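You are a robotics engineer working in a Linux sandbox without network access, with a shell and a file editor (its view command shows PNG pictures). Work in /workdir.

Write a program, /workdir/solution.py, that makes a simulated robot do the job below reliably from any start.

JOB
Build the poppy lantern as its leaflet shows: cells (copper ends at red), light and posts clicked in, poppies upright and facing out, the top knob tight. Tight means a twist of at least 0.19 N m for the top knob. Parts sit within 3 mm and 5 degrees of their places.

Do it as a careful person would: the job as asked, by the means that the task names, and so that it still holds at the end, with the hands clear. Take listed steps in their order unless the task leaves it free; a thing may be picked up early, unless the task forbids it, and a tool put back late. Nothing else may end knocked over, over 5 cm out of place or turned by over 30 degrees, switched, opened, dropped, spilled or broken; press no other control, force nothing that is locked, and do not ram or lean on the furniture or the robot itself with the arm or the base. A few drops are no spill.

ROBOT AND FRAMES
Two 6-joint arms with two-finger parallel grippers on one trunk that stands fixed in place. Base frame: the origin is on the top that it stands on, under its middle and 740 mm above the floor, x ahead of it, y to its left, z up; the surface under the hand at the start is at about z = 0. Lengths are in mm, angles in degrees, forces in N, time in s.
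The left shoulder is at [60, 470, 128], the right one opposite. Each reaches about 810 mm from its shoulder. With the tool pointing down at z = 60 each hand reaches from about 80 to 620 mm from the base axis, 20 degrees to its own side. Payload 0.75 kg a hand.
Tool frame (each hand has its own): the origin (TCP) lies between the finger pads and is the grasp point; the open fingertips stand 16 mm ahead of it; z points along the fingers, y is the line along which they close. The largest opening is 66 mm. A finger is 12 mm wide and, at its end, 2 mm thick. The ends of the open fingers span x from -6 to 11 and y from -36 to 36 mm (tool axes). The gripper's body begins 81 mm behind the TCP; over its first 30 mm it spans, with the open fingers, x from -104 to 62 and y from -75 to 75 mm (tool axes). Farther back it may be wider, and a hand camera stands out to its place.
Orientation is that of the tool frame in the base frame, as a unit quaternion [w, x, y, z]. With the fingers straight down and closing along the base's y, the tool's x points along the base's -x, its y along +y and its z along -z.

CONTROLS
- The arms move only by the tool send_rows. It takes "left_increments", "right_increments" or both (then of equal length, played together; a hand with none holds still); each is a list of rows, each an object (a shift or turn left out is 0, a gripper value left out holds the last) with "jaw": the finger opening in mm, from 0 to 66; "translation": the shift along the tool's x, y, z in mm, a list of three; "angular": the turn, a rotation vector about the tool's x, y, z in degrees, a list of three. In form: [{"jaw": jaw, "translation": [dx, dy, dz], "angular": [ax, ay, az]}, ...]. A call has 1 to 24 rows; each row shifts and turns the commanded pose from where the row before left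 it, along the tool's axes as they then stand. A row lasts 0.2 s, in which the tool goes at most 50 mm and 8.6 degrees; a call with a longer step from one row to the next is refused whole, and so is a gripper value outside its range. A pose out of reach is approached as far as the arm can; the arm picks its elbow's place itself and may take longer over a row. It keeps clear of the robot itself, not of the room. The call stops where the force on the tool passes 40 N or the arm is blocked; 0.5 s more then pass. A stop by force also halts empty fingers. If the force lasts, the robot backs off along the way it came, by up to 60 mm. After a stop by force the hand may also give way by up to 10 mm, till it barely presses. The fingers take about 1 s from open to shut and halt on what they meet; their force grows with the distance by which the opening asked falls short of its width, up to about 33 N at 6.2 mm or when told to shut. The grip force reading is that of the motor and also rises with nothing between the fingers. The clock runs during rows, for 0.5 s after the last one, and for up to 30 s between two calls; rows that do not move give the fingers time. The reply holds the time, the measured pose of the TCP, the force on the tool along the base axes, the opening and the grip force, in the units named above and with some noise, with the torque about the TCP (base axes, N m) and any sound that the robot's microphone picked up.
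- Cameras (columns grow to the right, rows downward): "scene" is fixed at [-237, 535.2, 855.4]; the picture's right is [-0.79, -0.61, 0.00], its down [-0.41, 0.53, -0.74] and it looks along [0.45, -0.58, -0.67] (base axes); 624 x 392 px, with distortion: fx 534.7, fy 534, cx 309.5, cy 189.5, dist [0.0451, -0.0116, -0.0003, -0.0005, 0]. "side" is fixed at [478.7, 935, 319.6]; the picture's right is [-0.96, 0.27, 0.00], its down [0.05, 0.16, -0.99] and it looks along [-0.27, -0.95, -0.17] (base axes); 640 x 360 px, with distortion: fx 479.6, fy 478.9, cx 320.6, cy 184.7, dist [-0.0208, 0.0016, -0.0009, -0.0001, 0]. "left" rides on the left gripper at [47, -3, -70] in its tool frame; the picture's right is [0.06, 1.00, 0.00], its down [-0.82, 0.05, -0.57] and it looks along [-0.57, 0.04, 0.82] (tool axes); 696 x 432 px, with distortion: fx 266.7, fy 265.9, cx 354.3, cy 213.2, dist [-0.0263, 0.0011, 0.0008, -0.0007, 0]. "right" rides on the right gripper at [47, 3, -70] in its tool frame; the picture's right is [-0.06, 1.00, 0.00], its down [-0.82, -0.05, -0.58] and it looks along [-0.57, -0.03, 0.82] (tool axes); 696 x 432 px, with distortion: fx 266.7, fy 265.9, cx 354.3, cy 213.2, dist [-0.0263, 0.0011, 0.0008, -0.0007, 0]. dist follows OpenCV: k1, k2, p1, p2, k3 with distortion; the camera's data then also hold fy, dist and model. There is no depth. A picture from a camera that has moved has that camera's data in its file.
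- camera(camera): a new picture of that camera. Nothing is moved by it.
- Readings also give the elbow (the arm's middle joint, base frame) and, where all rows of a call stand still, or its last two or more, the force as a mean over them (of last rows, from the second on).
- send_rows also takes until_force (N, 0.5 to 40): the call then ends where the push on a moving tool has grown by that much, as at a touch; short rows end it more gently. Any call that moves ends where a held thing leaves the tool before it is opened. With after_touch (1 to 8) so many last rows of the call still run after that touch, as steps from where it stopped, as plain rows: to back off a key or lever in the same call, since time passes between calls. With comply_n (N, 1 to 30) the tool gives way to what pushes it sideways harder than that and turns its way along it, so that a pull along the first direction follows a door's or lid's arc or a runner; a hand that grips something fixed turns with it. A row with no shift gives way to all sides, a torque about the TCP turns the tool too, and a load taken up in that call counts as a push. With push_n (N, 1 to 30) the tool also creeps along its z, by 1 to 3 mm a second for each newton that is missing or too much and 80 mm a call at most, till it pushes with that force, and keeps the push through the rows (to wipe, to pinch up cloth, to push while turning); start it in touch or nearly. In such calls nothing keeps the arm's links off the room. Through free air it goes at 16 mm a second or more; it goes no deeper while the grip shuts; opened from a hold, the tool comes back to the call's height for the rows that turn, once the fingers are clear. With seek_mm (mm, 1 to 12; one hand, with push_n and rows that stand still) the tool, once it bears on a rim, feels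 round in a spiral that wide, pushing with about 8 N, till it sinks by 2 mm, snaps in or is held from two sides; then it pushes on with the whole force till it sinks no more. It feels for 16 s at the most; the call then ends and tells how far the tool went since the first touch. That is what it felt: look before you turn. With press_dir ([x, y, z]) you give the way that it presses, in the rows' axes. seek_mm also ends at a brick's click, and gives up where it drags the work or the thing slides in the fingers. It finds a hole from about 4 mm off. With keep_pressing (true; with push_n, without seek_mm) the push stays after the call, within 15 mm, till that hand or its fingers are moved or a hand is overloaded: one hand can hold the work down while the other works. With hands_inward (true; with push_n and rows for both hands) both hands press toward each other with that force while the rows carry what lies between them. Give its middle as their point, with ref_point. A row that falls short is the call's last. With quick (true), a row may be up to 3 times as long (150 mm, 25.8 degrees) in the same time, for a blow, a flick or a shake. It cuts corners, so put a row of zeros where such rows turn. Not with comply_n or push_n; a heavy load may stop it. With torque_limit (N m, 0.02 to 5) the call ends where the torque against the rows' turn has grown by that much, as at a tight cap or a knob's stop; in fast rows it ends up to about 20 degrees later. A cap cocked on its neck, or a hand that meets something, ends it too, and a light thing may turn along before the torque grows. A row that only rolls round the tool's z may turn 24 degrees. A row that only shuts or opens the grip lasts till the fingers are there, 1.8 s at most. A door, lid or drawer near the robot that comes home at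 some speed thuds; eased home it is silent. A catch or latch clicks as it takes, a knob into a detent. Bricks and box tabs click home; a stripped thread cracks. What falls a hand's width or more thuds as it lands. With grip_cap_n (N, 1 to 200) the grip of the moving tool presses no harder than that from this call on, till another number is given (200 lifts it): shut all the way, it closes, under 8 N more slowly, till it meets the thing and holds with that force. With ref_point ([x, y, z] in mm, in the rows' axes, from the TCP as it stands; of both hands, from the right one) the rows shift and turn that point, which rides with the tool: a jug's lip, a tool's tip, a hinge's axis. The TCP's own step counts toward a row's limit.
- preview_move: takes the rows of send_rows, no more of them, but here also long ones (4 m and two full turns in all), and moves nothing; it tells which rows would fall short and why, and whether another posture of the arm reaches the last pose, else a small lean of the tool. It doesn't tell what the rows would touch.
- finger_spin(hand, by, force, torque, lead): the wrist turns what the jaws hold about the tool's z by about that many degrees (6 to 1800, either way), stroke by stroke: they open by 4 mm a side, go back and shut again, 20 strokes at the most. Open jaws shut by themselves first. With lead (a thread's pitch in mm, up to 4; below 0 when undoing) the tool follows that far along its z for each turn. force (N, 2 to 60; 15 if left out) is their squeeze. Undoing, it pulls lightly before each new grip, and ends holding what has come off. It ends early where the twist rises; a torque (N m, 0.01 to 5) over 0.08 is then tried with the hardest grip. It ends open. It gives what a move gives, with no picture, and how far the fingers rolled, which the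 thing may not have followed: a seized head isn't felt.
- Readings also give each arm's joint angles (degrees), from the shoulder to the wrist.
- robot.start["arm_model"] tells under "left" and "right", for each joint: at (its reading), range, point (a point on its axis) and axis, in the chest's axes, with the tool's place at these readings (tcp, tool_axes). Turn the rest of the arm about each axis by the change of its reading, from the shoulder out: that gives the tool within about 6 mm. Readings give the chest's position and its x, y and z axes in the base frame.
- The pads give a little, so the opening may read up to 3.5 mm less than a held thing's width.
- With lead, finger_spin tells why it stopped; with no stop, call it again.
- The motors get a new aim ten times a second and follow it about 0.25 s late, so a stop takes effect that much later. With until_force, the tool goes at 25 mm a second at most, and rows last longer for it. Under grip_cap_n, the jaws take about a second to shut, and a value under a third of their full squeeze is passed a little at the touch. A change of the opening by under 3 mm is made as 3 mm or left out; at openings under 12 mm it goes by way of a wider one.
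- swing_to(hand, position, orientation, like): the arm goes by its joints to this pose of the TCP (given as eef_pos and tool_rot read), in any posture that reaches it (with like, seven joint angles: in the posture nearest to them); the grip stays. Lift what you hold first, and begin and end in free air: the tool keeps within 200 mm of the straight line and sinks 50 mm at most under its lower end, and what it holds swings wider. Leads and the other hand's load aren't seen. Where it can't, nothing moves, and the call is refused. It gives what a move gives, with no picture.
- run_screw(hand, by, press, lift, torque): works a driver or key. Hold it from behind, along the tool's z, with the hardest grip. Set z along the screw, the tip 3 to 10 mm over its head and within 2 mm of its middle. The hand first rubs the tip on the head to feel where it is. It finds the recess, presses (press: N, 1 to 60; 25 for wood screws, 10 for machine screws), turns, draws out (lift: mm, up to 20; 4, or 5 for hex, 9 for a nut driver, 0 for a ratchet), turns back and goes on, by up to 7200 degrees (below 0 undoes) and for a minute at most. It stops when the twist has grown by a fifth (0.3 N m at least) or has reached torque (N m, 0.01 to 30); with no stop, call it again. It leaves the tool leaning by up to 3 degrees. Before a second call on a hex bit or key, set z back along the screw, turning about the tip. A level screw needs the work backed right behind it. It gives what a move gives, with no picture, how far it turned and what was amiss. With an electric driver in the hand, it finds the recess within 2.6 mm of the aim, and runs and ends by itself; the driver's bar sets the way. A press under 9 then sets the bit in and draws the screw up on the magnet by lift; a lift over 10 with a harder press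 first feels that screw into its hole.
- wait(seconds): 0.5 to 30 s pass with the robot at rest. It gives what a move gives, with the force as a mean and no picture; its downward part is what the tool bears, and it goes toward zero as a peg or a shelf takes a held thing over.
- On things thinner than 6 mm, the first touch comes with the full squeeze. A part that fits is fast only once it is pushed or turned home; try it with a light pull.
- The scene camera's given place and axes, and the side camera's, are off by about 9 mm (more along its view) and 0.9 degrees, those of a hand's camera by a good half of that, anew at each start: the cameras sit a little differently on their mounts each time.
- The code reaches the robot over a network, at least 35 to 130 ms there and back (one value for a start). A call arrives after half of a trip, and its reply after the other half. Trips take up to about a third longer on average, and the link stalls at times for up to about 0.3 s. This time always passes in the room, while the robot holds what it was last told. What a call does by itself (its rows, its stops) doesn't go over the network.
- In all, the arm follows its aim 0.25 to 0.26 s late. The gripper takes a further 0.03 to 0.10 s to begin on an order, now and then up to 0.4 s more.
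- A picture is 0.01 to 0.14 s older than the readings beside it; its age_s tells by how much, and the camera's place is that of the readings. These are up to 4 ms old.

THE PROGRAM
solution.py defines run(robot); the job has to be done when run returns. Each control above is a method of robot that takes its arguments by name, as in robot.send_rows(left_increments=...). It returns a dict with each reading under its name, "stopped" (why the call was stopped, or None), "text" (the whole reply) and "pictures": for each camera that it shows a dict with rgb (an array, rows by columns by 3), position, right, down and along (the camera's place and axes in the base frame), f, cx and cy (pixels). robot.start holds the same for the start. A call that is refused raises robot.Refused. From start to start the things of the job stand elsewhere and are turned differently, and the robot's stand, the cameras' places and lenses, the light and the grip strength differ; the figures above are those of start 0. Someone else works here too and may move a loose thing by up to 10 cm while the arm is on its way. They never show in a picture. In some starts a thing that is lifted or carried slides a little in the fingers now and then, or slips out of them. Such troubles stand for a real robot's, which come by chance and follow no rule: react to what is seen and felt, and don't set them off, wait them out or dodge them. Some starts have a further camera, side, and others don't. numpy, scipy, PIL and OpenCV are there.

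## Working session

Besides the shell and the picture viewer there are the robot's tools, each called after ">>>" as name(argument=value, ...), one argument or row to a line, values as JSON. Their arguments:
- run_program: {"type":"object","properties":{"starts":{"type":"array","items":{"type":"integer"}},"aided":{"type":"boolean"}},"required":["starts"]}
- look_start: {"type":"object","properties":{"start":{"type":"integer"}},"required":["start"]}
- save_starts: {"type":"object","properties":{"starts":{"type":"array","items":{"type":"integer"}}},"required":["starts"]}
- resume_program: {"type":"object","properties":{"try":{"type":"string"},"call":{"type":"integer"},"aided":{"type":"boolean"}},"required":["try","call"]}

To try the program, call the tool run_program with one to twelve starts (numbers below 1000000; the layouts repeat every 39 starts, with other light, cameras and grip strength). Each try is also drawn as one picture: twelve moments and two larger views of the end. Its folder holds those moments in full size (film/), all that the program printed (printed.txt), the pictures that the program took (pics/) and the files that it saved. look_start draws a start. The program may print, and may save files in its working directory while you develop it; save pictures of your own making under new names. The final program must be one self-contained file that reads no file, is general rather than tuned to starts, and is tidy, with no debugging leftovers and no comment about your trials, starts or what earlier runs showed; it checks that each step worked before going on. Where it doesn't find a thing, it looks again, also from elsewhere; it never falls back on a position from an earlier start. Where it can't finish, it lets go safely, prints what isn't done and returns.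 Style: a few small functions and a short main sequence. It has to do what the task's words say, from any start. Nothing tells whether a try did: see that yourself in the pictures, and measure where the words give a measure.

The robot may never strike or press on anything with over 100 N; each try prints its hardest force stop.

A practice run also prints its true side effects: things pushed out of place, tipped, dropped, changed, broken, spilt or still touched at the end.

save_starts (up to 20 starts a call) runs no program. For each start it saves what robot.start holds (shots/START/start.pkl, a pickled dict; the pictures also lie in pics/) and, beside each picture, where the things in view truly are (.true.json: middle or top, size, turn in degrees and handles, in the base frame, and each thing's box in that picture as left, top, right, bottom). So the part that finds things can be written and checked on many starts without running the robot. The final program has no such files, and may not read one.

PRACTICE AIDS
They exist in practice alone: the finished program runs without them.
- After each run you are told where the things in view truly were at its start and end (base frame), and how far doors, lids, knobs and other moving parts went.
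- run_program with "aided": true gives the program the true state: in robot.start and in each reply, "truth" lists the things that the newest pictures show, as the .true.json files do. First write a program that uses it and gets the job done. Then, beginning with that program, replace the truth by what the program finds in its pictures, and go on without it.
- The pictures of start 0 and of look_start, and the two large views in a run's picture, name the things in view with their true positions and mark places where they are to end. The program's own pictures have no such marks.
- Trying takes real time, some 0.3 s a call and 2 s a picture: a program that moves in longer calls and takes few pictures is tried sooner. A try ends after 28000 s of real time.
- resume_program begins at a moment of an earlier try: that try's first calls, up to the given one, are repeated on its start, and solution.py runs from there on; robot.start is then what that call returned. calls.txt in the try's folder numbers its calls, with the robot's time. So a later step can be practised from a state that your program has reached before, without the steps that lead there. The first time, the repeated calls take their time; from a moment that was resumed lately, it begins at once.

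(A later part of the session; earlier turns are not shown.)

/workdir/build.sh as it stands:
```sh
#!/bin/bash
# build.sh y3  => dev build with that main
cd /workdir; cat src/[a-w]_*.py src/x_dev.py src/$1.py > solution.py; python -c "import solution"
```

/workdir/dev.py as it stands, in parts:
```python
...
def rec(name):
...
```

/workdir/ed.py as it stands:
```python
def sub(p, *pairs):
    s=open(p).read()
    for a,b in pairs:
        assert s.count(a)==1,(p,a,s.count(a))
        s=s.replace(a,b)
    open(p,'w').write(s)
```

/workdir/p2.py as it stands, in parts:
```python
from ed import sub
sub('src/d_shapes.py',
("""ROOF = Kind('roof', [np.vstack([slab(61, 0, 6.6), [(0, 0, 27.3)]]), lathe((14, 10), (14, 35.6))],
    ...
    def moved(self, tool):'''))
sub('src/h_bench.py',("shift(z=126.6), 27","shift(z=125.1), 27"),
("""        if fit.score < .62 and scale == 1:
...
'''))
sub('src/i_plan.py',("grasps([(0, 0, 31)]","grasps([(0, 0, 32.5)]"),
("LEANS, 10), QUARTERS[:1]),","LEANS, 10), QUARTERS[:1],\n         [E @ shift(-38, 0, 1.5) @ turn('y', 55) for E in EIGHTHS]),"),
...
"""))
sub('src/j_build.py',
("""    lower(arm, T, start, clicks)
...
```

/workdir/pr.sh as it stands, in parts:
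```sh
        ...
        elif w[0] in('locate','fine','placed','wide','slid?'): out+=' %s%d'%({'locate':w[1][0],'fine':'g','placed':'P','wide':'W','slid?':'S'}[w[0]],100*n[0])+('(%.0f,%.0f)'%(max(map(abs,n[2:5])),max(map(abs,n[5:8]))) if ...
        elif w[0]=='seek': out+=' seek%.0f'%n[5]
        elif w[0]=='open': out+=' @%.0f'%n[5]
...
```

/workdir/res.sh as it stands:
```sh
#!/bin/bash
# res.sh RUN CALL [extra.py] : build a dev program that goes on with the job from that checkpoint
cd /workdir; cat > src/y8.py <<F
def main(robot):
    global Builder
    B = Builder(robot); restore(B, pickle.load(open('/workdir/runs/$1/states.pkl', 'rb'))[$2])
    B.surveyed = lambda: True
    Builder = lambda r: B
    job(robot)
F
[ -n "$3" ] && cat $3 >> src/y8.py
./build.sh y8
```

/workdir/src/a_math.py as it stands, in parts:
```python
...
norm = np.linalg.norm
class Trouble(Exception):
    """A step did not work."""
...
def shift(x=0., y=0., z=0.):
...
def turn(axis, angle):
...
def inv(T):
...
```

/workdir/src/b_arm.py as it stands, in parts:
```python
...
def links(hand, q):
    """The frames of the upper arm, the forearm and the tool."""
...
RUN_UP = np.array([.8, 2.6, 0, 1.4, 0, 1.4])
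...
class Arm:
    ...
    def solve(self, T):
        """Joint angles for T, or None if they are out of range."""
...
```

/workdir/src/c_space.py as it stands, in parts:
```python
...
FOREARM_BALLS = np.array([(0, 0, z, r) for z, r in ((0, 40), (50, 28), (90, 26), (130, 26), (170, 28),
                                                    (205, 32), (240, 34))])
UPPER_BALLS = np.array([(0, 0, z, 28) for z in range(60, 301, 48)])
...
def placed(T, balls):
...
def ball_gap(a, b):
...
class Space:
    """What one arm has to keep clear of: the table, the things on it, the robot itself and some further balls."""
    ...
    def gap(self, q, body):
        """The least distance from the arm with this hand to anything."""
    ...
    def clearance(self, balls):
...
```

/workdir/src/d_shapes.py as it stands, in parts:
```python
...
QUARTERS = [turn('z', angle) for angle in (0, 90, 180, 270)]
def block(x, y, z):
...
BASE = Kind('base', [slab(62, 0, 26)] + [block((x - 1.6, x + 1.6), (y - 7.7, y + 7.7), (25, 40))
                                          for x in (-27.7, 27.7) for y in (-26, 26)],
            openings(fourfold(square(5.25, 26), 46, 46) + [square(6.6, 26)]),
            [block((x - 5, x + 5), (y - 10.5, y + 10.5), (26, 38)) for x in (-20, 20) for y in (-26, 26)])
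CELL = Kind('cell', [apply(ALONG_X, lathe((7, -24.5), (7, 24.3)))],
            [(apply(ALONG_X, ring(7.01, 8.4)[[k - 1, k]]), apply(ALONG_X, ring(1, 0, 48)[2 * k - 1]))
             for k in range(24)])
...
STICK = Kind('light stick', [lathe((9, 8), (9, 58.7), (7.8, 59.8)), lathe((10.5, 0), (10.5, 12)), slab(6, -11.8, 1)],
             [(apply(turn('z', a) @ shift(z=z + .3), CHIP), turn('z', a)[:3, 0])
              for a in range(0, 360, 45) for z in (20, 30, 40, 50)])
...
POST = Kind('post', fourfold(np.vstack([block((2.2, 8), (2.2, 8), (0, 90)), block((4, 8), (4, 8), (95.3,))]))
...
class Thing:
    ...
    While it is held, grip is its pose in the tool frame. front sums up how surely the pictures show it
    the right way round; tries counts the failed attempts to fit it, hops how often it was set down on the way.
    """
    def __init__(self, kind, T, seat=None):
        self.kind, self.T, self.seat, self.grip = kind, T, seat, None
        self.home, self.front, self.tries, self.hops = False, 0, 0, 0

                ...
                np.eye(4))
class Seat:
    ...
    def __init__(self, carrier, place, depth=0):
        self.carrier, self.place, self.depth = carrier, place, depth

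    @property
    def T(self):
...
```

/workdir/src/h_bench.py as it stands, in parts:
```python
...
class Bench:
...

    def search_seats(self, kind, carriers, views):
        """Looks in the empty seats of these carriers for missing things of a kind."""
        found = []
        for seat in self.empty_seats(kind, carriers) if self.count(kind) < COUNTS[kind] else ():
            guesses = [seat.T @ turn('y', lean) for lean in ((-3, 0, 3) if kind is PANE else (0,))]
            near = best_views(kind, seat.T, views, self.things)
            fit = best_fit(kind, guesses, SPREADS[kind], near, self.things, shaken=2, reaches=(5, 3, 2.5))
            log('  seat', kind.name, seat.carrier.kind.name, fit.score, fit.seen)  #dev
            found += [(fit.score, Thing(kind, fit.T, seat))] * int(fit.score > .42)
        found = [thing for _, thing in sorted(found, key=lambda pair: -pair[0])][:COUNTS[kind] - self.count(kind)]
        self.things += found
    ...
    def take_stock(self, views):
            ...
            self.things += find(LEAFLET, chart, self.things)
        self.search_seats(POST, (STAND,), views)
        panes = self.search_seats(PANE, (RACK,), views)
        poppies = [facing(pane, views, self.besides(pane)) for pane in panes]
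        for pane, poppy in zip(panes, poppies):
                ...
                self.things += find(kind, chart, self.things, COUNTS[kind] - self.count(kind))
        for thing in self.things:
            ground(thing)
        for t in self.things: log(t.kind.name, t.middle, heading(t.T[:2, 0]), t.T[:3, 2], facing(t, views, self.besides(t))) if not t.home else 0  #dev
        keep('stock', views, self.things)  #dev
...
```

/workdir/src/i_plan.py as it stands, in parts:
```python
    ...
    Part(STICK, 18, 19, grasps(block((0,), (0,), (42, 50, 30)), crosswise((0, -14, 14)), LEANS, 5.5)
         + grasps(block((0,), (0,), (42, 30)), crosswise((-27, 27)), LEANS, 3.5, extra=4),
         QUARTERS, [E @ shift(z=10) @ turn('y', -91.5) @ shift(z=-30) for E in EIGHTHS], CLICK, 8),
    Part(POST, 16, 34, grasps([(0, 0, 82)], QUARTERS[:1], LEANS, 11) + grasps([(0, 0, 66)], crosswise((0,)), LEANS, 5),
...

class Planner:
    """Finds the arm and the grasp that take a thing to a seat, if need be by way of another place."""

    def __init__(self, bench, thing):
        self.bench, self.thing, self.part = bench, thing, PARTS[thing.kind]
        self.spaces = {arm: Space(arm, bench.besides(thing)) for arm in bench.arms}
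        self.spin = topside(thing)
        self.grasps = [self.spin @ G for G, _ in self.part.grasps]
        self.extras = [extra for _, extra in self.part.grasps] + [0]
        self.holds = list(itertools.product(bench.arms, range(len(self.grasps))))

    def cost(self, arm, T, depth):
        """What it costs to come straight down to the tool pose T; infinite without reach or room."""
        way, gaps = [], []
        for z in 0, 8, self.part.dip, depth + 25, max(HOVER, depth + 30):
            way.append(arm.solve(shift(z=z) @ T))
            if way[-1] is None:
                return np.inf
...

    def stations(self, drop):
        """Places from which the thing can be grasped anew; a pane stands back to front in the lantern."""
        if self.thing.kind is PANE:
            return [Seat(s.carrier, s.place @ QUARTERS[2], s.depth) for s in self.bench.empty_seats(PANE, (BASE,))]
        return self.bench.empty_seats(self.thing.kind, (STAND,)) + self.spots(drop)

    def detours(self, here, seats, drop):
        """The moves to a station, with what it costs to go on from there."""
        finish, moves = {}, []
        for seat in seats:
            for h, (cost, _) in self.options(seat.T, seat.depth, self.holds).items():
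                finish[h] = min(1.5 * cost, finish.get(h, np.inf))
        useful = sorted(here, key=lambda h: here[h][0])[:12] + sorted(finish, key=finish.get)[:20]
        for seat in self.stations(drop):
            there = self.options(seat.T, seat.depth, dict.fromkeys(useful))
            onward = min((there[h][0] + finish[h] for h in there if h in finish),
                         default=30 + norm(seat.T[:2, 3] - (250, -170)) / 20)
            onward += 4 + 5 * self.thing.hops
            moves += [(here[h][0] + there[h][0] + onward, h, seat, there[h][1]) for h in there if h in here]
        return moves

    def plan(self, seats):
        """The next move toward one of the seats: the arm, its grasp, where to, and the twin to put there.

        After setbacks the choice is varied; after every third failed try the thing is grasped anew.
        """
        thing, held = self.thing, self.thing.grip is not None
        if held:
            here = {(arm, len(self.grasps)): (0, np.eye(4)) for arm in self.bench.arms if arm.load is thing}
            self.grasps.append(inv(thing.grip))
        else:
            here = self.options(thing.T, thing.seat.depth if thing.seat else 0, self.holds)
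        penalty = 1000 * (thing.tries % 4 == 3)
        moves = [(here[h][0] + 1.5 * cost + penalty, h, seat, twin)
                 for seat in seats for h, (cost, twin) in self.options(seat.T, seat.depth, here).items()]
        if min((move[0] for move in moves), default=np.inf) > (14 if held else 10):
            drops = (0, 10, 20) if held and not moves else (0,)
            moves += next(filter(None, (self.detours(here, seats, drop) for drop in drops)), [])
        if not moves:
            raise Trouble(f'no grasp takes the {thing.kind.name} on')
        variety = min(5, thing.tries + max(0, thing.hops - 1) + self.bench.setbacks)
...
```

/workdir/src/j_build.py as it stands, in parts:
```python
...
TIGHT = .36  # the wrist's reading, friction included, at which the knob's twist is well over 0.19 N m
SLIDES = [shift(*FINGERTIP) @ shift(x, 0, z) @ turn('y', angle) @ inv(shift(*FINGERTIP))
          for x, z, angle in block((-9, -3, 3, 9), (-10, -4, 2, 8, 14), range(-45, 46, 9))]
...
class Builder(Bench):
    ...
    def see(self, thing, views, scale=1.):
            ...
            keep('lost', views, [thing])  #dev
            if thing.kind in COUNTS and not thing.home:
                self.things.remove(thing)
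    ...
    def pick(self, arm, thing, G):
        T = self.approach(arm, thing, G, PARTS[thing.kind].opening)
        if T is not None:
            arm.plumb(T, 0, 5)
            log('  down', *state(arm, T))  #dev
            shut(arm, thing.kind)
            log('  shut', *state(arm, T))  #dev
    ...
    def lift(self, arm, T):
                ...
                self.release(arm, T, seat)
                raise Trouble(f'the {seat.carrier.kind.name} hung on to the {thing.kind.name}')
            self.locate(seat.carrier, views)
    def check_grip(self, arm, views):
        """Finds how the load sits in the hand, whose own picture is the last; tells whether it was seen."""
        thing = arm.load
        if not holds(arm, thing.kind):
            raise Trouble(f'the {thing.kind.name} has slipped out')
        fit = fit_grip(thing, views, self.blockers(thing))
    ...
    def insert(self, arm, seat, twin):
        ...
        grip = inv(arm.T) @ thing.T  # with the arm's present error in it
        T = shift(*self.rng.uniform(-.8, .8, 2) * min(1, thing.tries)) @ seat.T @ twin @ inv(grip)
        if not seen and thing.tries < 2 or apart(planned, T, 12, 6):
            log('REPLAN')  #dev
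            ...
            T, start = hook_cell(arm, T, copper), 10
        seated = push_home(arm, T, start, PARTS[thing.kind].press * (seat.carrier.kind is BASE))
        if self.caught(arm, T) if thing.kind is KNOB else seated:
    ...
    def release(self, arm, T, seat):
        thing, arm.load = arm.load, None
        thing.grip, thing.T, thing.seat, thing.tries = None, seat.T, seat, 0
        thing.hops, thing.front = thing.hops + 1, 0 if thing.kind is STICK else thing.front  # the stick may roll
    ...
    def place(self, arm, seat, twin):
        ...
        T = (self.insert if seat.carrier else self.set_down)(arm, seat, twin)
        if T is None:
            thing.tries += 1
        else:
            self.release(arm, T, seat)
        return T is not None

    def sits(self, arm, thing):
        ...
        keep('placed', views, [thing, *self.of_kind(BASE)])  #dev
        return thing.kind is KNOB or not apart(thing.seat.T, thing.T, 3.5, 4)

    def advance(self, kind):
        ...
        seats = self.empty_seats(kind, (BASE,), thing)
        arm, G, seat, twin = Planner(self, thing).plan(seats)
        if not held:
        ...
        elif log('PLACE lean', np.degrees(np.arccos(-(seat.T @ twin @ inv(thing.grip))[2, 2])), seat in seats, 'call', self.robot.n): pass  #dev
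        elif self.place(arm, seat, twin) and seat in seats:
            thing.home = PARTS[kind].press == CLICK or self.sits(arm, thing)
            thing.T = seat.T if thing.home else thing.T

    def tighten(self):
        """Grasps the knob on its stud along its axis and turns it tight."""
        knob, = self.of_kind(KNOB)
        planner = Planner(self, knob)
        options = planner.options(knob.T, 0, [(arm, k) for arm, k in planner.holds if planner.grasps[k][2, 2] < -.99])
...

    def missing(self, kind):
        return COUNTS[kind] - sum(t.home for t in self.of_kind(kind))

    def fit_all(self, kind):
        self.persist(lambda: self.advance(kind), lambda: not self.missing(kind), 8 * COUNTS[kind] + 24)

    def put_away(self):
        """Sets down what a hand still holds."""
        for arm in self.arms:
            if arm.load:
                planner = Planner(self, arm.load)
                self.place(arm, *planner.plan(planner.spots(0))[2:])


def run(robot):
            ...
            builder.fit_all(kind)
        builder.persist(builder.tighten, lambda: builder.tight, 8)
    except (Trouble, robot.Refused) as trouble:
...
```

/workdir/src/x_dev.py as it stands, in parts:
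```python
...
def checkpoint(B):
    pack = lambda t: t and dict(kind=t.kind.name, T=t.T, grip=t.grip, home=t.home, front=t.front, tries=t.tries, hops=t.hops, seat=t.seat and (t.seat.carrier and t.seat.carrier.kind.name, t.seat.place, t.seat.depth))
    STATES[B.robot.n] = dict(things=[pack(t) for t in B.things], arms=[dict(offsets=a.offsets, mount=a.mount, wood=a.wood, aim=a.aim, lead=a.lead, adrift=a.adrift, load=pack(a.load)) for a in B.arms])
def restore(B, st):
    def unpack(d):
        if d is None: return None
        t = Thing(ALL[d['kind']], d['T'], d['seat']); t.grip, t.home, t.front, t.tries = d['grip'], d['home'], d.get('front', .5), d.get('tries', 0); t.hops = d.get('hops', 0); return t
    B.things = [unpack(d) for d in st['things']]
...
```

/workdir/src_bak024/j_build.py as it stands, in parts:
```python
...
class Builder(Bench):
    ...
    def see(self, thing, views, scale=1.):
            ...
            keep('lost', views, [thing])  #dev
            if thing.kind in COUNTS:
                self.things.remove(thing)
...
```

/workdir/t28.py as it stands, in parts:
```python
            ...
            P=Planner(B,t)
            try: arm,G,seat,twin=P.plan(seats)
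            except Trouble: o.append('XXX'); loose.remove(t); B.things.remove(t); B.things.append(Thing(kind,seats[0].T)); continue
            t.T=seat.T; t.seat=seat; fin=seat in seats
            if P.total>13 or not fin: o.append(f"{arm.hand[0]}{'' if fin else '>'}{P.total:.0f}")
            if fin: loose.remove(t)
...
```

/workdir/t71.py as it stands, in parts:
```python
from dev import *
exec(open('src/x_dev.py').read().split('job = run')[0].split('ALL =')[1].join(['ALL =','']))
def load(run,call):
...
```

```bash
cd /workdir; cat > p3.py <<'E'
from ed import sub
s=open('src/i_plan.py').read()
a=s.index('class Planner:')
s=s[:a]+'''class Planner:
    """Finds the arm and the grasp that take a thing to a seat, if need be by way of another place."""

    def __init__(self, bench, thing):
        self.bench, self.thing, self.part = bench, thing, PARTS[thing.kind]
        self.spaces = {arm: Space(arm, bench.besides(thing)) for arm in bench.arms}
        self.spin = topside(thing)
        self.grasps = [self.spin @ G for G, _ in self.part.grasps]
        self.extras = [extra for _, extra in self.part.grasps] + [0]
        self.holds = list(itertools.product(bench.arms, range(len(self.grasps))))
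        if thing.grip is None:
            self.here = self.options(thing.T, thing.seat.depth if thing.seat else 0, self.holds)
        else:
            self.here = {(arm, len(self.grasps)): (0, np.eye(4)) for arm in bench.arms if arm.load is thing}
            self.grasps.append(inv(thing.grip))

'''+s[s.index('    def cost(self, arm, T, depth):'):s.index('    def stations(self, drop):')]+'''    def stations(self, drop):
        """Places from which the thing can be grasped anew; a pane stays upright."""
        if self.thing.kind is not PANE:
            return self.bench.empty_seats(self.thing.kind, (STAND,)) + self.spots(drop)
        seats = self.bench.empty_seats(PANE, (BASE, RACK))
        flipped = [Seat(seat.carrier, seat.place @ QUARTERS[2], seat.depth) for seat in seats]
        return flipped + [seat for seat in seats if seat.carrier.kind is RACK]

    def doubt(self, seat):
        """What a seat costs because it is narrow, or because the thing has failed to go in near it."""
        narrow = bool(seat.carrier) and seat.carrier.kind is not BASE
        return 3 * narrow + 5 * sum(norm(seat.T[:3, 3] - place) < 60 for place in self.thing.misses)

    def direct(self, seat, extra=0):
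        """The moves straight to a seat, each as cost, hold, seat and twin."""
        return [(self.here[h][0] + 1.5 * cost + self.doubt(seat) + extra, h, seat, twin)
                for h, (cost, twin) in self.options(seat.T, seat.depth, self.here).items()]

    def detours(self, seats, drop):
        """The moves to a station, with what it costs to go on from there."""
        here, finish, moves = self.here, {}, []
        for seat in seats:
            for h, (cost, _) in self.options(seat.T, seat.depth, self.holds).items():
                finish[h] = min(1.5 * cost, finish.get(h, np.inf))
        useful = sorted(here, key=lambda h: here[h][0])[:12] + sorted(finish, key=finish.get)[:20]
        for seat in self.stations(drop):
            there = self.options(seat.T, seat.depth, dict.fromkeys(useful))
            onward = min((there[h][0] + finish[h] for h in there if h in finish),
                         default=30 + norm(seat.T[:2, 3] - (250, -170)) / 20)
            onward += 4 + 5 * self.thing.hops + self.doubt(seat)
            moves += [(here[h][0] + there[h][0] + onward, h, seat, there[h][1]) for h in there if h in here]
        return moves

    def rivalry(self, seats, rivals):
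        """For each seat, how much more it costs to bring the rivals to theirs if that one is taken."""
        planners = [Planner(self.bench, rival) for rival in rivals[:len(seats) - 1]]
        costs = [[min([20] + [move[0] for move in planner.direct(seat)]) for seat in seats] for planner in planners]
        totals = np.full(len(seats), np.inf)
        for own, *others in itertools.permutations(range(len(seats)), len(costs) + 1):
            totals[own] = min(totals[own], sum(row[k] for row, k in zip(costs, others)))
        return totals - totals.min(initial=np.inf)

    def plan(self, seats, rivals=()):
        """The next move toward one of the seats: the arm, its grasp, where to, and the twin to put there.

        After setbacks the choice is varied.
        """
        thing, held = self.thing, self.thing.grip is not None
        moves = [move for seat, extra in zip(seats, self.rivalry(seats, rivals)) for move in self.direct(seat, extra)]
        if min((move[0] for move in moves), default=np.inf) > (14 if held else 10):
            drops = (0, 10, 20) if held and not moves else (0,)
            moves += next(filter(None, (self.detours(seats, drop) for drop in drops)), [])
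        if not moves:
            raise Trouble(f'no grasp takes the {thing.kind.name} on')
        variety = min(5, max(0, thing.hops - 1) + self.bench.setbacks)
        cost, (arm, k), seat, twin = min(moves, key=lambda move: move[0] + variety * self.bench.rng.random())
        self.total = cost  #dev
        return arm, self.here[arm, k][1] @ self.grasps[k], seat, twin


'''
open('src/i_plan.py','w').write(s)
sub('src/i_plan.py',("""crosswise((-27, 27)), LEANS, 3.5, extra=4),""","""crosswise((-27, 27)), LEANS, 3.5, extra=4)
         + grasps(block((0,), (0,), (17, 53)), crosswise((-34, 34)), LEANS[:3], 1.5, extra=8),"""))
sub('src/d_shapes.py',("tries counts the failed attempts to fit it, hops how often it was set down on the way.","misses are the places where it failed to go in; hops counts how often it was set down."),
("self.home, self.front, self.tries, self.hops = False, 0, 0, 0","self.home, self.front, self.misses, self.hops = False, 0, [], 0"))
sub('src/j_build.py',("* min(1, thing.tries))","* bool(thing.misses))"),("thing.tries < 2","len(thing.misses) < 2"),
("thing.grip, thing.T, thing.seat, thing.tries = None, seat.T, seat, 0","thing.grip, thing.T, thing.seat, thing.misses = None, seat.T, seat, []"),
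("thing.tries += 1","thing.misses.append(seat.T[:3, 3])"),
("Planner(self, thing).plan(seats)","Planner(self, thing).plan(seats, [t for t in loose if t is not thing and kind is PANE])"))
sub('src/x_dev.py',("tries=t.tries","misses=list(t.misses)"),("t.front, t.tries = d['grip'], d['home'], d.get('front', .5), d.get('tries', 0)","t.front, t.misses = d['grip'], d['home'], d.get('front', .5), d.get('misses', [])"))
sub('t28.py',("P.plan(seats)","P.plan(seats,[x for x in loose if x is not t and kind is PANE])"),("if P.total>13 or not fin","if P.total>(5 if kind is PANE else 13) or not fin"))
E
python p3.py; ./build.sh y4; time python t28.py $(seq 0 38); cat > t79.py <<'E'
from t71 import *
B=load('035_start32',10000); t,=B.of_kind(STICK); arm=B.arms[0]
P=Planner(B,t); print({k:round(c,1) for (a,k),(c,_) in P.here.items()}); a,G,seat,tw=P.plan(B.empty_seats(STICK,(BASE,),t)); print(a.hand,G[:3,3],seat.T[:3,3],P.total)
E
python t79.py
```

```text
0  | 1 cell r>7 stick r>10 | 2  | 3  | 4  | 5  | 6  | 7 stick r14 pane r>5 | 8  | 9 stick r>40 pane r6 | 10 stick r>46 pane l>5 | 11  | 12  | 13  | 14  | 15  | 16  | 17  | 18  | 19  | 20 cell r>7 | 21  | 22  | 23 stick r>10 | 24  | 25 stick r19 | 26  | 27  | 28  | 29  | 30  | 31  | 32 stick r34 | 33  | 34  | 35  | 36  | 37 stick r>40 r15 | 38  | {}
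real	4m32.530s
user	4m32.197s
sys	0m0.091s
Traceback (most recent call last):
  File "/workdir/t79.py", line 3, in <module>
    P=Planner(B,t); print({k:round(c,1) for (a,k),(c,_) in P.here.items()}); a,G,seat,tw=P.plan(B.empty_seats(STICK,(BASE,),t)); print(a.hand,G[:3,3],seat.T[:3,3],P.total)
                                                                                         ~~~~~~^^^^^^^^^^^^^^^^^^^^^^^^^^^^^^^^
  File "<string>", line 1414, in plan
dev.Trouble: no grasp takes the light stick on
```

```bash
cd /workdir; cat > t79.py <<'E'
from t71 import *
B=load('035_start32',10000); t,=B.of_kind(STICK); arm=B.arms[0]
P=Planner(B,t); sp=P.spaces[arm]; res=[]
def parts(q):
    upper, fore, tool = links(arm.hand, q)
    hand, fore, upper = placed(tool, P.part.body), placed(fore, FOREARM_BALLS), placed(upper, UPPER_BALLS)
    balls = np.vstack([hand, fore, upper[3:]])
    o={'own':ball_gap(hand, np.vstack([fore[:-1], upper])) + 14,'tab':(balls[:, 2] - balls[:, 3]).min(),'sh':ball_gap(balls,sp.balls)}
    for x in [PLINTHS]+B.besides(t):
        s=Space(arm,[x]); s.balls=np.array([[0,0,9999,1.]]); 
        if x is not PLINTHS: s.turns=s.turns[:,6:]; s.shifts=s.shifts[6:]; s.halves=s.halves[6:]
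        o[x.kind.name]=min(o.get(x.kind.name,99),s.clearance(balls))
    return ' '.join('%s %.0f'%kv for kv in o.items() if kv[1]<8)
for z in 5,17,30,53:
  for roll in 0,14,20,27,34,42:
      for lean in -60,-45,-30,-15,0,15,30,45,60:
       for beyond in 1.5,3.5:
        (G,_),=grasps([(0,0,z)],[turn('z',roll)@inv(LYING)@turn('z',180)],[lean],beyond)
        T=t.T@topside(t)@G; qs=[arm.solve(shift(z=h)@T) for h in(0,8,19,25,55)]
        if any(q is None for q in qs): continue
        qs.append(qs[3]-RUN_UP)
        g=[sp.gap(q,P.part.body) for q in qs]; res.append((round(min(g[0]+3,*g[1:]),1),z,roll,lean,beyond,np.round(g),qs))
for r in sorted(res,key=lambda r:-r[0])[:8]: print(*r[:-1],'|',parts(r[-1][0]),'|',parts(r[-1][2]),'|',parts(r[-1][-1]))
E
python t79.py
```

```text
3.8 5 27 0 1.5 [1. 4. 4. 6. 9. 7.] | tab 1 sh 6 stand 3 post 4 | sh 7 post 4 | post 7
2.1 5 34 0 1.5 [-1.  2.  3.  3. 10.  2.] | tab -1 stand -0 post 2 | post 3 | post 2
2.0 5 27 0 3.5 [-1.  4.  4.  5.  8.  6.] | tab -1 sh 5 stand 2 post 4 | sh 7 post 4 | post 6
1.7 17 34 0 1.5 [-1.  6.  6.  5.  7. 10.] | tab -1 sh 7 stand -0 | sh 6 | 
1.6 5 34 15 1.5 [-1.  4.  5.  6. 11. 12.] | tab -1 sh 5 stand 1 | sh 5 | 
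0.8 17 27 0 1.5 [0. 1. 1. 2. 6. 7.] | tab 0 sh 1 stand 2 | sh 1 | sh 7
0.6 17 34 15 1.5 [-2.  1.  1.  2.  7.  7.] | tab -2 sh -1 stand -1 | sh 1 | sh 7
0.5 5 34 0 3.5 [-3.  3.  3.  3.  9.  1.] | tab -3 stand -1 post 2 | post 3 | post 1
```

```bash
cd /workdir; python - <<'E'
from ed import sub
sub('src/i_plan.py',("(17, 53)), crosswise((-34, 34))","(6, 17, 53)), crosswise((-29, 29))"))
E
cat > t82.py <<'E'
from t71 import *
B=load('035_start32',166); t,=B.of_kind(STICK); arm=B.arms[0]
P=Planner(B,t); print({k:round(c,1) for (a,k),(c,_) in P.here.items()}); a,G,seat,tw=P.plan(B.empty_seats(STICK,(BASE,),t)); print(a.hand,G[:3,3],seat.T[:3,3],P.total)
E
python t82.py; ./res.sh 035_start32 166
```

```text
{243: np.float64(8.0), 255: np.float64(9.7)}
right [-11.24   7.47   9.  ] [ 308.79 -221.21   10.79] 51.08349332735312
```

```bash
cd /workdir; grep -h '^ seat' runs/02[4-7]*/printed.txt runs/035*/printed.txt | awk '{print $2, $(NF-1)}' | sort | awk '{a[$1]=a[$1]" "$2} END{for(k in a) print k, substr(a[k],1,260)}'
```

```text
post  0.48 0.5 0.56 0.57 0.57 0.57 0.57 0.57 0.58 0.58 0.58 0.58 0.58 0.59 0.59 0.59 0.59 0.59 0.59 0.59 0.6 0.6 0.6 0.6 0.6 0.61 0.61 0.61 0.61 0.61 0.61 0.61 0.61 0.61 0.61 0.61 0.61 0.62 0.62 0.62 0.62 0.62 0.62 0.62 0.62 0.62 0.62 0.62 0.62 0.62 0.62 0.62 0.62 
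pane  0.33 0.4 0.41 0.58 0.62 0.68 0.68 0.69 0.69 0.69 0.69 0.7 0.7 0.7 0.7 0.71 0.71 0.71 0.71 0.71 0.71 0.71 0.71 0.71 0.71 0.71 0.71 0.71 0.71 0.71 0.72 0.72 0.72 0.72 0.72 0.72 0.72 0.72 0.72 0.72 0.72 0.72 0.73 0.73 0.73 0.73 0.73 0.73 0.73 0.73 0.73 0.73 0.73
```

```bash
cd /workdir; cat > t83.py <<'E'
from dev import *
import sys
for r,idx in ('035_start10',(2,3,4,5,6)),('035_start25',(-1,-2,-3)),('026_start6',(-1,)):
  R=[x for x in rec(r) if x[0]=='stock']
  for i in idx:
    _,V,I=R[i]; ch=Chart(V,*TABLE); print(r,i,[(k.name,T[:2,3].round()) for k,T in I if k in(RACK,STAND)])
    for kind in RACK,STAND:
      o=[]
      for m,place in ch.places_like(LOOKS[kind],3):
        f=best_fit(kind,[place],FLAT,best_views(kind,place,V,[]),[],shaken=8); o.append('%.2f %.2f %s'%(m,f.score,f.T[:2,3].round()))
      print('   ',kind.name,*o)
E
python t83.py
```

```text
035_start10 2 [('stand', array([ 322., -229.])), ('rack', array([309., 146.]))]
    rack 0.63 0.66 [309. 146.] 0.55 0.27 [566. -73.] 0.55 0.37 [ 578. -190.]
    stand 0.99 0.73 [ 322. -229.] 0.98 0.59 [ 231. -228.] 0.83 0.43 [ 205. -229.]
035_start10 3 [('stand', array([ 322., -229.])), ('rack', array([308., 145.]))]
    rack 0.56 0.36 [ 263. -223.] 0.53 0.28 [573. -19.] 0.53 0.21 [ 591. -184.]
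    stand 0.99 0.61 [ 232. -228.] 0.98 0.71 [ 322. -229.] 0.82 0.37 [147.  -1.]
035_start10 4 [('stand', array([ 322., -230.])), ('rack', array([308., 145.]))]
    rack 0.63 0.28 [579. -55.] 0.61 0.38 [ 263. -232.] 0.60 0.39 [ 274. -215.]
    stand 0.99 0.75 [ 322. -230.] 0.98 0.62 [ 231. -229.] 0.81 0.40 [ 355. -230.]
035_start10 5 [('stand', array([ 322., -230.])), ('rack', array([308., 145.]))]
    rack 0.70 0.26 [567.  88.] 0.56 0.24 [593. 128.] 0.54 0.39 [ 262. -223.]
    stand 0.99 0.76 [ 322. -230.] 0.99 0.65 [ 231. -229.] 0.93 0.33 [139.  -4.]
035_start10 6 [('stand', array([ 322., -229.])), ('rack', array([308., 145.]))]
    rack 0.67 0.37 [ 265. -236.] 0.57 0.26 [573. -53.] 0.55 0.41 [ 291. -235.]
    stand 1.06 0.40 [ 591. -152.] 1.00 0.63 [ 231. -228.] 0.98 0.76 [ 322. -229.]
035_start25 -1 [('stand', array([ 299., -238.])), ('rack', array([223., 119.]))]
    rack 0.65 0.30 [532. 105.] 0.59 0.35 [ 239. -240.] 0.55 0.28 [533.  -6.]
    stand 1.01 0.76 [ 299. -238.] 0.99 0.57 [ 209. -230.] 0.92 0.40 [190.  70.]
035_start25 -2 [('stand', array([ 299., -239.])), ('rack', array([224., 119.]))]
    rack 0.57 0.30 [ 244. -236.] 0.55 0.35 [ 269. -229.] 0.54 0.20 [ 590. -167.]
    stand 0.99 0.75 [ 299. -239.] 0.99 0.58 [ 209. -231.] 0.86 0.41 [ 180. -228.]
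035_start25 -3 [('stand', array([ 299., -238.])), ('rack', array([224., 119.]))]
    rack 0.60 0.36 [ 264. -242.] 0.58 0.29 [558. -27.] 0.56 0.33 [585.  54.]
    stand 1.00 0.75 [ 299. -238.] 0.99 0.59 [ 209. -230.] 0.84 0.29 [ 304. -270.]
026_start6 -1 [('stand', array([ 272., -239.])), ('rack', array([191., 131.]))]
    rack 0.60 0.36 [ 241. -240.] 0.57 0.33 [ 228. -207.] 0.56 0.24 [591. 155.]
    stand 0.99 0.76 [ 272. -239.] 0.99 0.57 [ 183. -223.] 0.81 0.34 [ 303. -243.]
```

```bash
cd /workdir; cat > p4.py <<'E'
from ed import sub
sub('src/h_bench.py',
('''    def search_seats(self, kind, carriers, views):
        """Looks in the empty seats of these carriers for missing things of a kind."""
        found = []
        for seat in self.empty_seats(kind, carriers) if self.count(kind) < COUNTS[kind] else ():
            guesses = [seat.T @ turn('y', lean) for lean in ((-3, 0, 3) if kind is PANE else (0,))]
            near = best_views(kind, seat.T, views, self.things)
            fit = best_fit(kind, guesses, SPREADS[kind], near, self.things, shaken=2, reaches=(5, 3, 2.5))
            log('  seat', kind.name, seat.carrier.kind.name, fit.score, fit.seen)  #dev
            found += [(fit.score, Thing(kind, fit.T, seat))] * int(fit.score > .42)
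''','''    def missing(self, kind):
        return COUNTS[kind] - sum(t.home for t in self.of_kind(kind))

    def search_seats(self, kind, carrier, views):
        """Looks in a carrier's empty seats for missing things of a kind; at first they are expected there."""
        found = []
        for seat in self.empty_seats(kind, (carrier,)) if self.count(kind) < COUNTS[kind] else ():
            guesses = [seat.T @ variant for variant in VARIANTS.get(kind, [np.eye(4)])]
            near = best_views(kind, seat.T, views, self.things)
            fit = best_fit(kind, guesses, SPREADS[kind], near, self.things, shaken=3 // len(guesses), reaches=(5, 3, 2.5))
            log('  seat', kind.name, seat.carrier.kind.name, fit.score, fit.seen)  #dev
            found += [(fit.score, Thing(kind, fit.T, seat))] * int(fit.score > (.53 if self.surveys else .42))
'''),
("""        self.search_seats(POST, (STAND,), views)
        panes = self.search_seats(PANE, (RACK,), views)
""","""        self.search_seats(POST, STAND, views)
        panes = self.search_seats(PANE, RACK, views)
"""),
("""        for thing in self.things:
            ground(thing)
""","""        if self.surveys:
            for thing in self.search_seats(next(filter(self.missing, COUNTS), KNOB), BASE, views):
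                thing.home = thing.kind is KNOB
        for thing in self.things:
            ground(thing)
"""))
sub('src/j_build.py',
("if thing.kind in COUNTS and not thing.home:","if thing.kind in COUNTS:"),
("""    def missing(self, kind):
        return COUNTS[kind] - sum(t.home for t in self.of_kind(kind))

""",""),
("* bool(thing.misses))","* (len(thing.misses) > 1))"),("len(thing.misses) < 2","len(thing.misses) < 3"),
("""        thing = arm.load
        self.go(arm, shift(z=seat.depth + 25)""","""        thing = arm.load
        thing.misses.append(seat.T[:3, 3])
        self.go(arm, shift(z=seat.depth + 25)"""),
("""        if T is None:
            thing.misses.append(seat.T[:3, 3])
        else:
            self.release(arm, T, seat)
""","""        if T is not None:
            thing.home = seat.depth > 0 and seat.carrier in self.of_kind(BASE) and PARTS[thing.kind].press in (CLICK, 0) and thing.kind is not PANE
            self.release(arm, T, seat)
"""))
E
python p4.py; grep -n "thing.home\|def sits" -A1 src/j_build.py | head -40
```

```text
290:            thing.home = seat.depth > 0 and seat.carrier in self.of_kind(BASE) and PARTS[thing.kind].press in (CLICK, 0) and thing.kind is not PANE
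291-            self.release(arm, T, seat)
--
294:    def sits(self, arm, thing):
295-        """Tells by new pictures whether a part that has no click lies right in its seat."""
--
318:            thing.home = PARTS[kind].press == CLICK or self.sits(arm, thing)
319:            thing.T = seat.T if thing.home else thing.T
320-
```

```bash
cd /workdir; cat > p5.py <<'E'
from ed import sub
sub('src/d_shapes.py',
("""        self.carrier, self.place, self.depth = carrier, place, depth
""","""        self.carrier, self.place, self.depth = carrier, place, depth
        self.on = carrier.kind if carrier else None
"""))
sub('src/i_plan.py',
("""        narrow = bool(seat.carrier) and seat.carrier.kind is not BASE
        return 3 * narrow + 5""","""        return 3 * (seat.on in (STAND, RACK)) + 5"""),
("if seat.carrier.kind is RACK]","if seat.on is RACK]"))
sub('src/j_build.py',
("seat.depth > 0 and seat.carrier in self.of_kind(BASE) and PARTS[thing.kind].press in (CLICK, 0) and thing.kind is not PANE","seat.on is BASE and thing.kind in FAST"),
("(seat.carrier.kind is BASE))","(seat.on is BASE))"),
("SLIDES = [","FAST = CELL, STICK, POST, KNOB  # these hold fast once they are in\nSLIDES = ["),
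("""        return thing.kind is KNOB or not apart(thing.seat.T, thing.T, 3.5, 4)""","""        return not apart(thing.seat.T, thing.T, 3.5, 4)"""),
("""and seat in seats:
            thing.home = PARTS[kind].press == CLICK or self.sits(arm, thing)
            thing.T = seat.T if thing.home else thing.T
""","""and seat in seats and kind not in FAST and self.sits(arm, thing):
            thing.home, thing.T = True, seat.T
"""),
("""        knob, = self.of_kind(KNOB)
        planner""","""        if self.missing(KNOB):
            return self.advance(KNOB)
        knob, = self.of_kind(KNOB)
        planner"""),
("lambda: builder.tight, 8)","lambda: builder.tight, 16)"),
("f'the {seat.carrier.kind.name} hung on","f'the {seat.on.name} hung on"))
E
python p5.py; ./build.sh y4; sed -n '/def pick/,/def check_grip/p' src/j_build.py
```

```text
    def pick(self, arm, thing, G):
        T = self.approach(arm, thing, G, PARTS[thing.kind].opening)
        if T is not None:
            arm.plumb(T, 0, 5)
            log('  down', *state(arm, T))  #dev
            shut(arm, thing.kind)
            log('  shut', *state(arm, T))  #dev
            self.things.remove(thing)
            centred = T @ twist(untwist(inv(T) @ arm.T) * (1, 0, 1, 0, 1, 0))
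            arm.load, thing.grip = thing, inv(centred) @ thing.T
            self.lift(arm, righted(thing) @ inv(thing.T) @ T)

    def lift(self, arm, T):
        """Draws the load straight out of its seat, and puts it back if the carrier hangs on."""
        thing, seat, before = arm.load, arm.load.seat or Seat(None, arm.load.T), righted(arm.load)
        thing.seat = None
        if seat.carrier:
            arm.plumb(T, 0)
            log('  right', *state(arm, T))  #dev
        arm.rise(T, seat.depth + 30)
        log('  up', *state(arm, shift(z=seat.depth + 30) @ T))  #dev
        views = [arm.look()]
        self.check_grip(arm, views)
        if seat.carrier:
            shape, poses = self.shape(seat.carrier), (turn('y', a) @ inv(before) @ seat.carrier.T for a in range(-6, 7, 3))
            along = best_fit(shape, [arm.T @ inv(T) @ before @ P for P in poses], (3, 3, 3, 1, 2, 2), views, shaken=1)
            log('  along', along.score, along.seen)  #dev
            if along.score > .56:
                lower(arm, T, seat.depth + 30)
                self.release(arm, T, seat)
                raise Trouble(f'the {seat.on.name} hung on to the {thing.kind.name}')
            self.locate(seat.carrier, views)

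    def check_grip(self, arm, views):
```

```bash
cd /workdir; cat > p6.py <<'E'
from ed import sub
sub('src/j_build.py',
("""        if seat.carrier:
            shape, poses = self.shape(seat.carrier), (turn('y', a) @ inv(before) @ seat.carrier.T for a in range(-6, 7, 3))
            along = best_fit(shape, [arm.T @ inv(T) @ before @ P for P in poses], (3, 3, 3, 1, 2, 2), views, shaken=1)
            log('  along', along.score, along.seen)  #dev
            if along.score > .56:
                lower(arm, T, seat.depth + 30)
                self.release(arm, T, seat)
                raise Trouble(f'the {seat.on.name} hung on to the {thing.kind.name}')
            self.locate(seat.carrier, views)
""","""        if seat.carrier and self.came_along(seat.carrier, before, arm.T @ inv(T) @ before, views):
            lower(arm, T, seat.depth + 30)
            self.release(arm, T, seat)
            raise Trouble(f'the {seat.on.name} hung on to the {thing.kind.name}')

    def came_along(self, carrier, before, after, views):
        \"\"\"Whether a carrier went with a thing from one pose to another; if not, corrects its place.\"\"\"
        shape, hanging = self.shape(carrier), [after @ tilt @ inv(before) for tilt in turns('y', range(-6, 7, 3))]
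        along = best_fit(shape, [move @ carrier.T for move in hanging], (3, 3, 3, 1, 2, 2), views, shaken=1)
        log('  along', along.score, along.seen)  #dev
        if along.score > max(.56, Fit(shape, carrier.T, FAR, views, self.blockers(carrier)).score):
            return True
        self.locate(carrier, views)
        return False
"""))
E
python p6.py; ./build.sh y4; sed -i "s/elif w\[0\]=='seek'/elif w[0]=='along' and n[0]>.5: out+=' A%d'%(100*n[0])\n        elif w[0]=='watched': out+=' w%d(%.1f)'%(100*n[0],max(map(abs,n[2:5])))\n        elif w[0]=='seek'/" pr.sh
```

```text
(no output)
```

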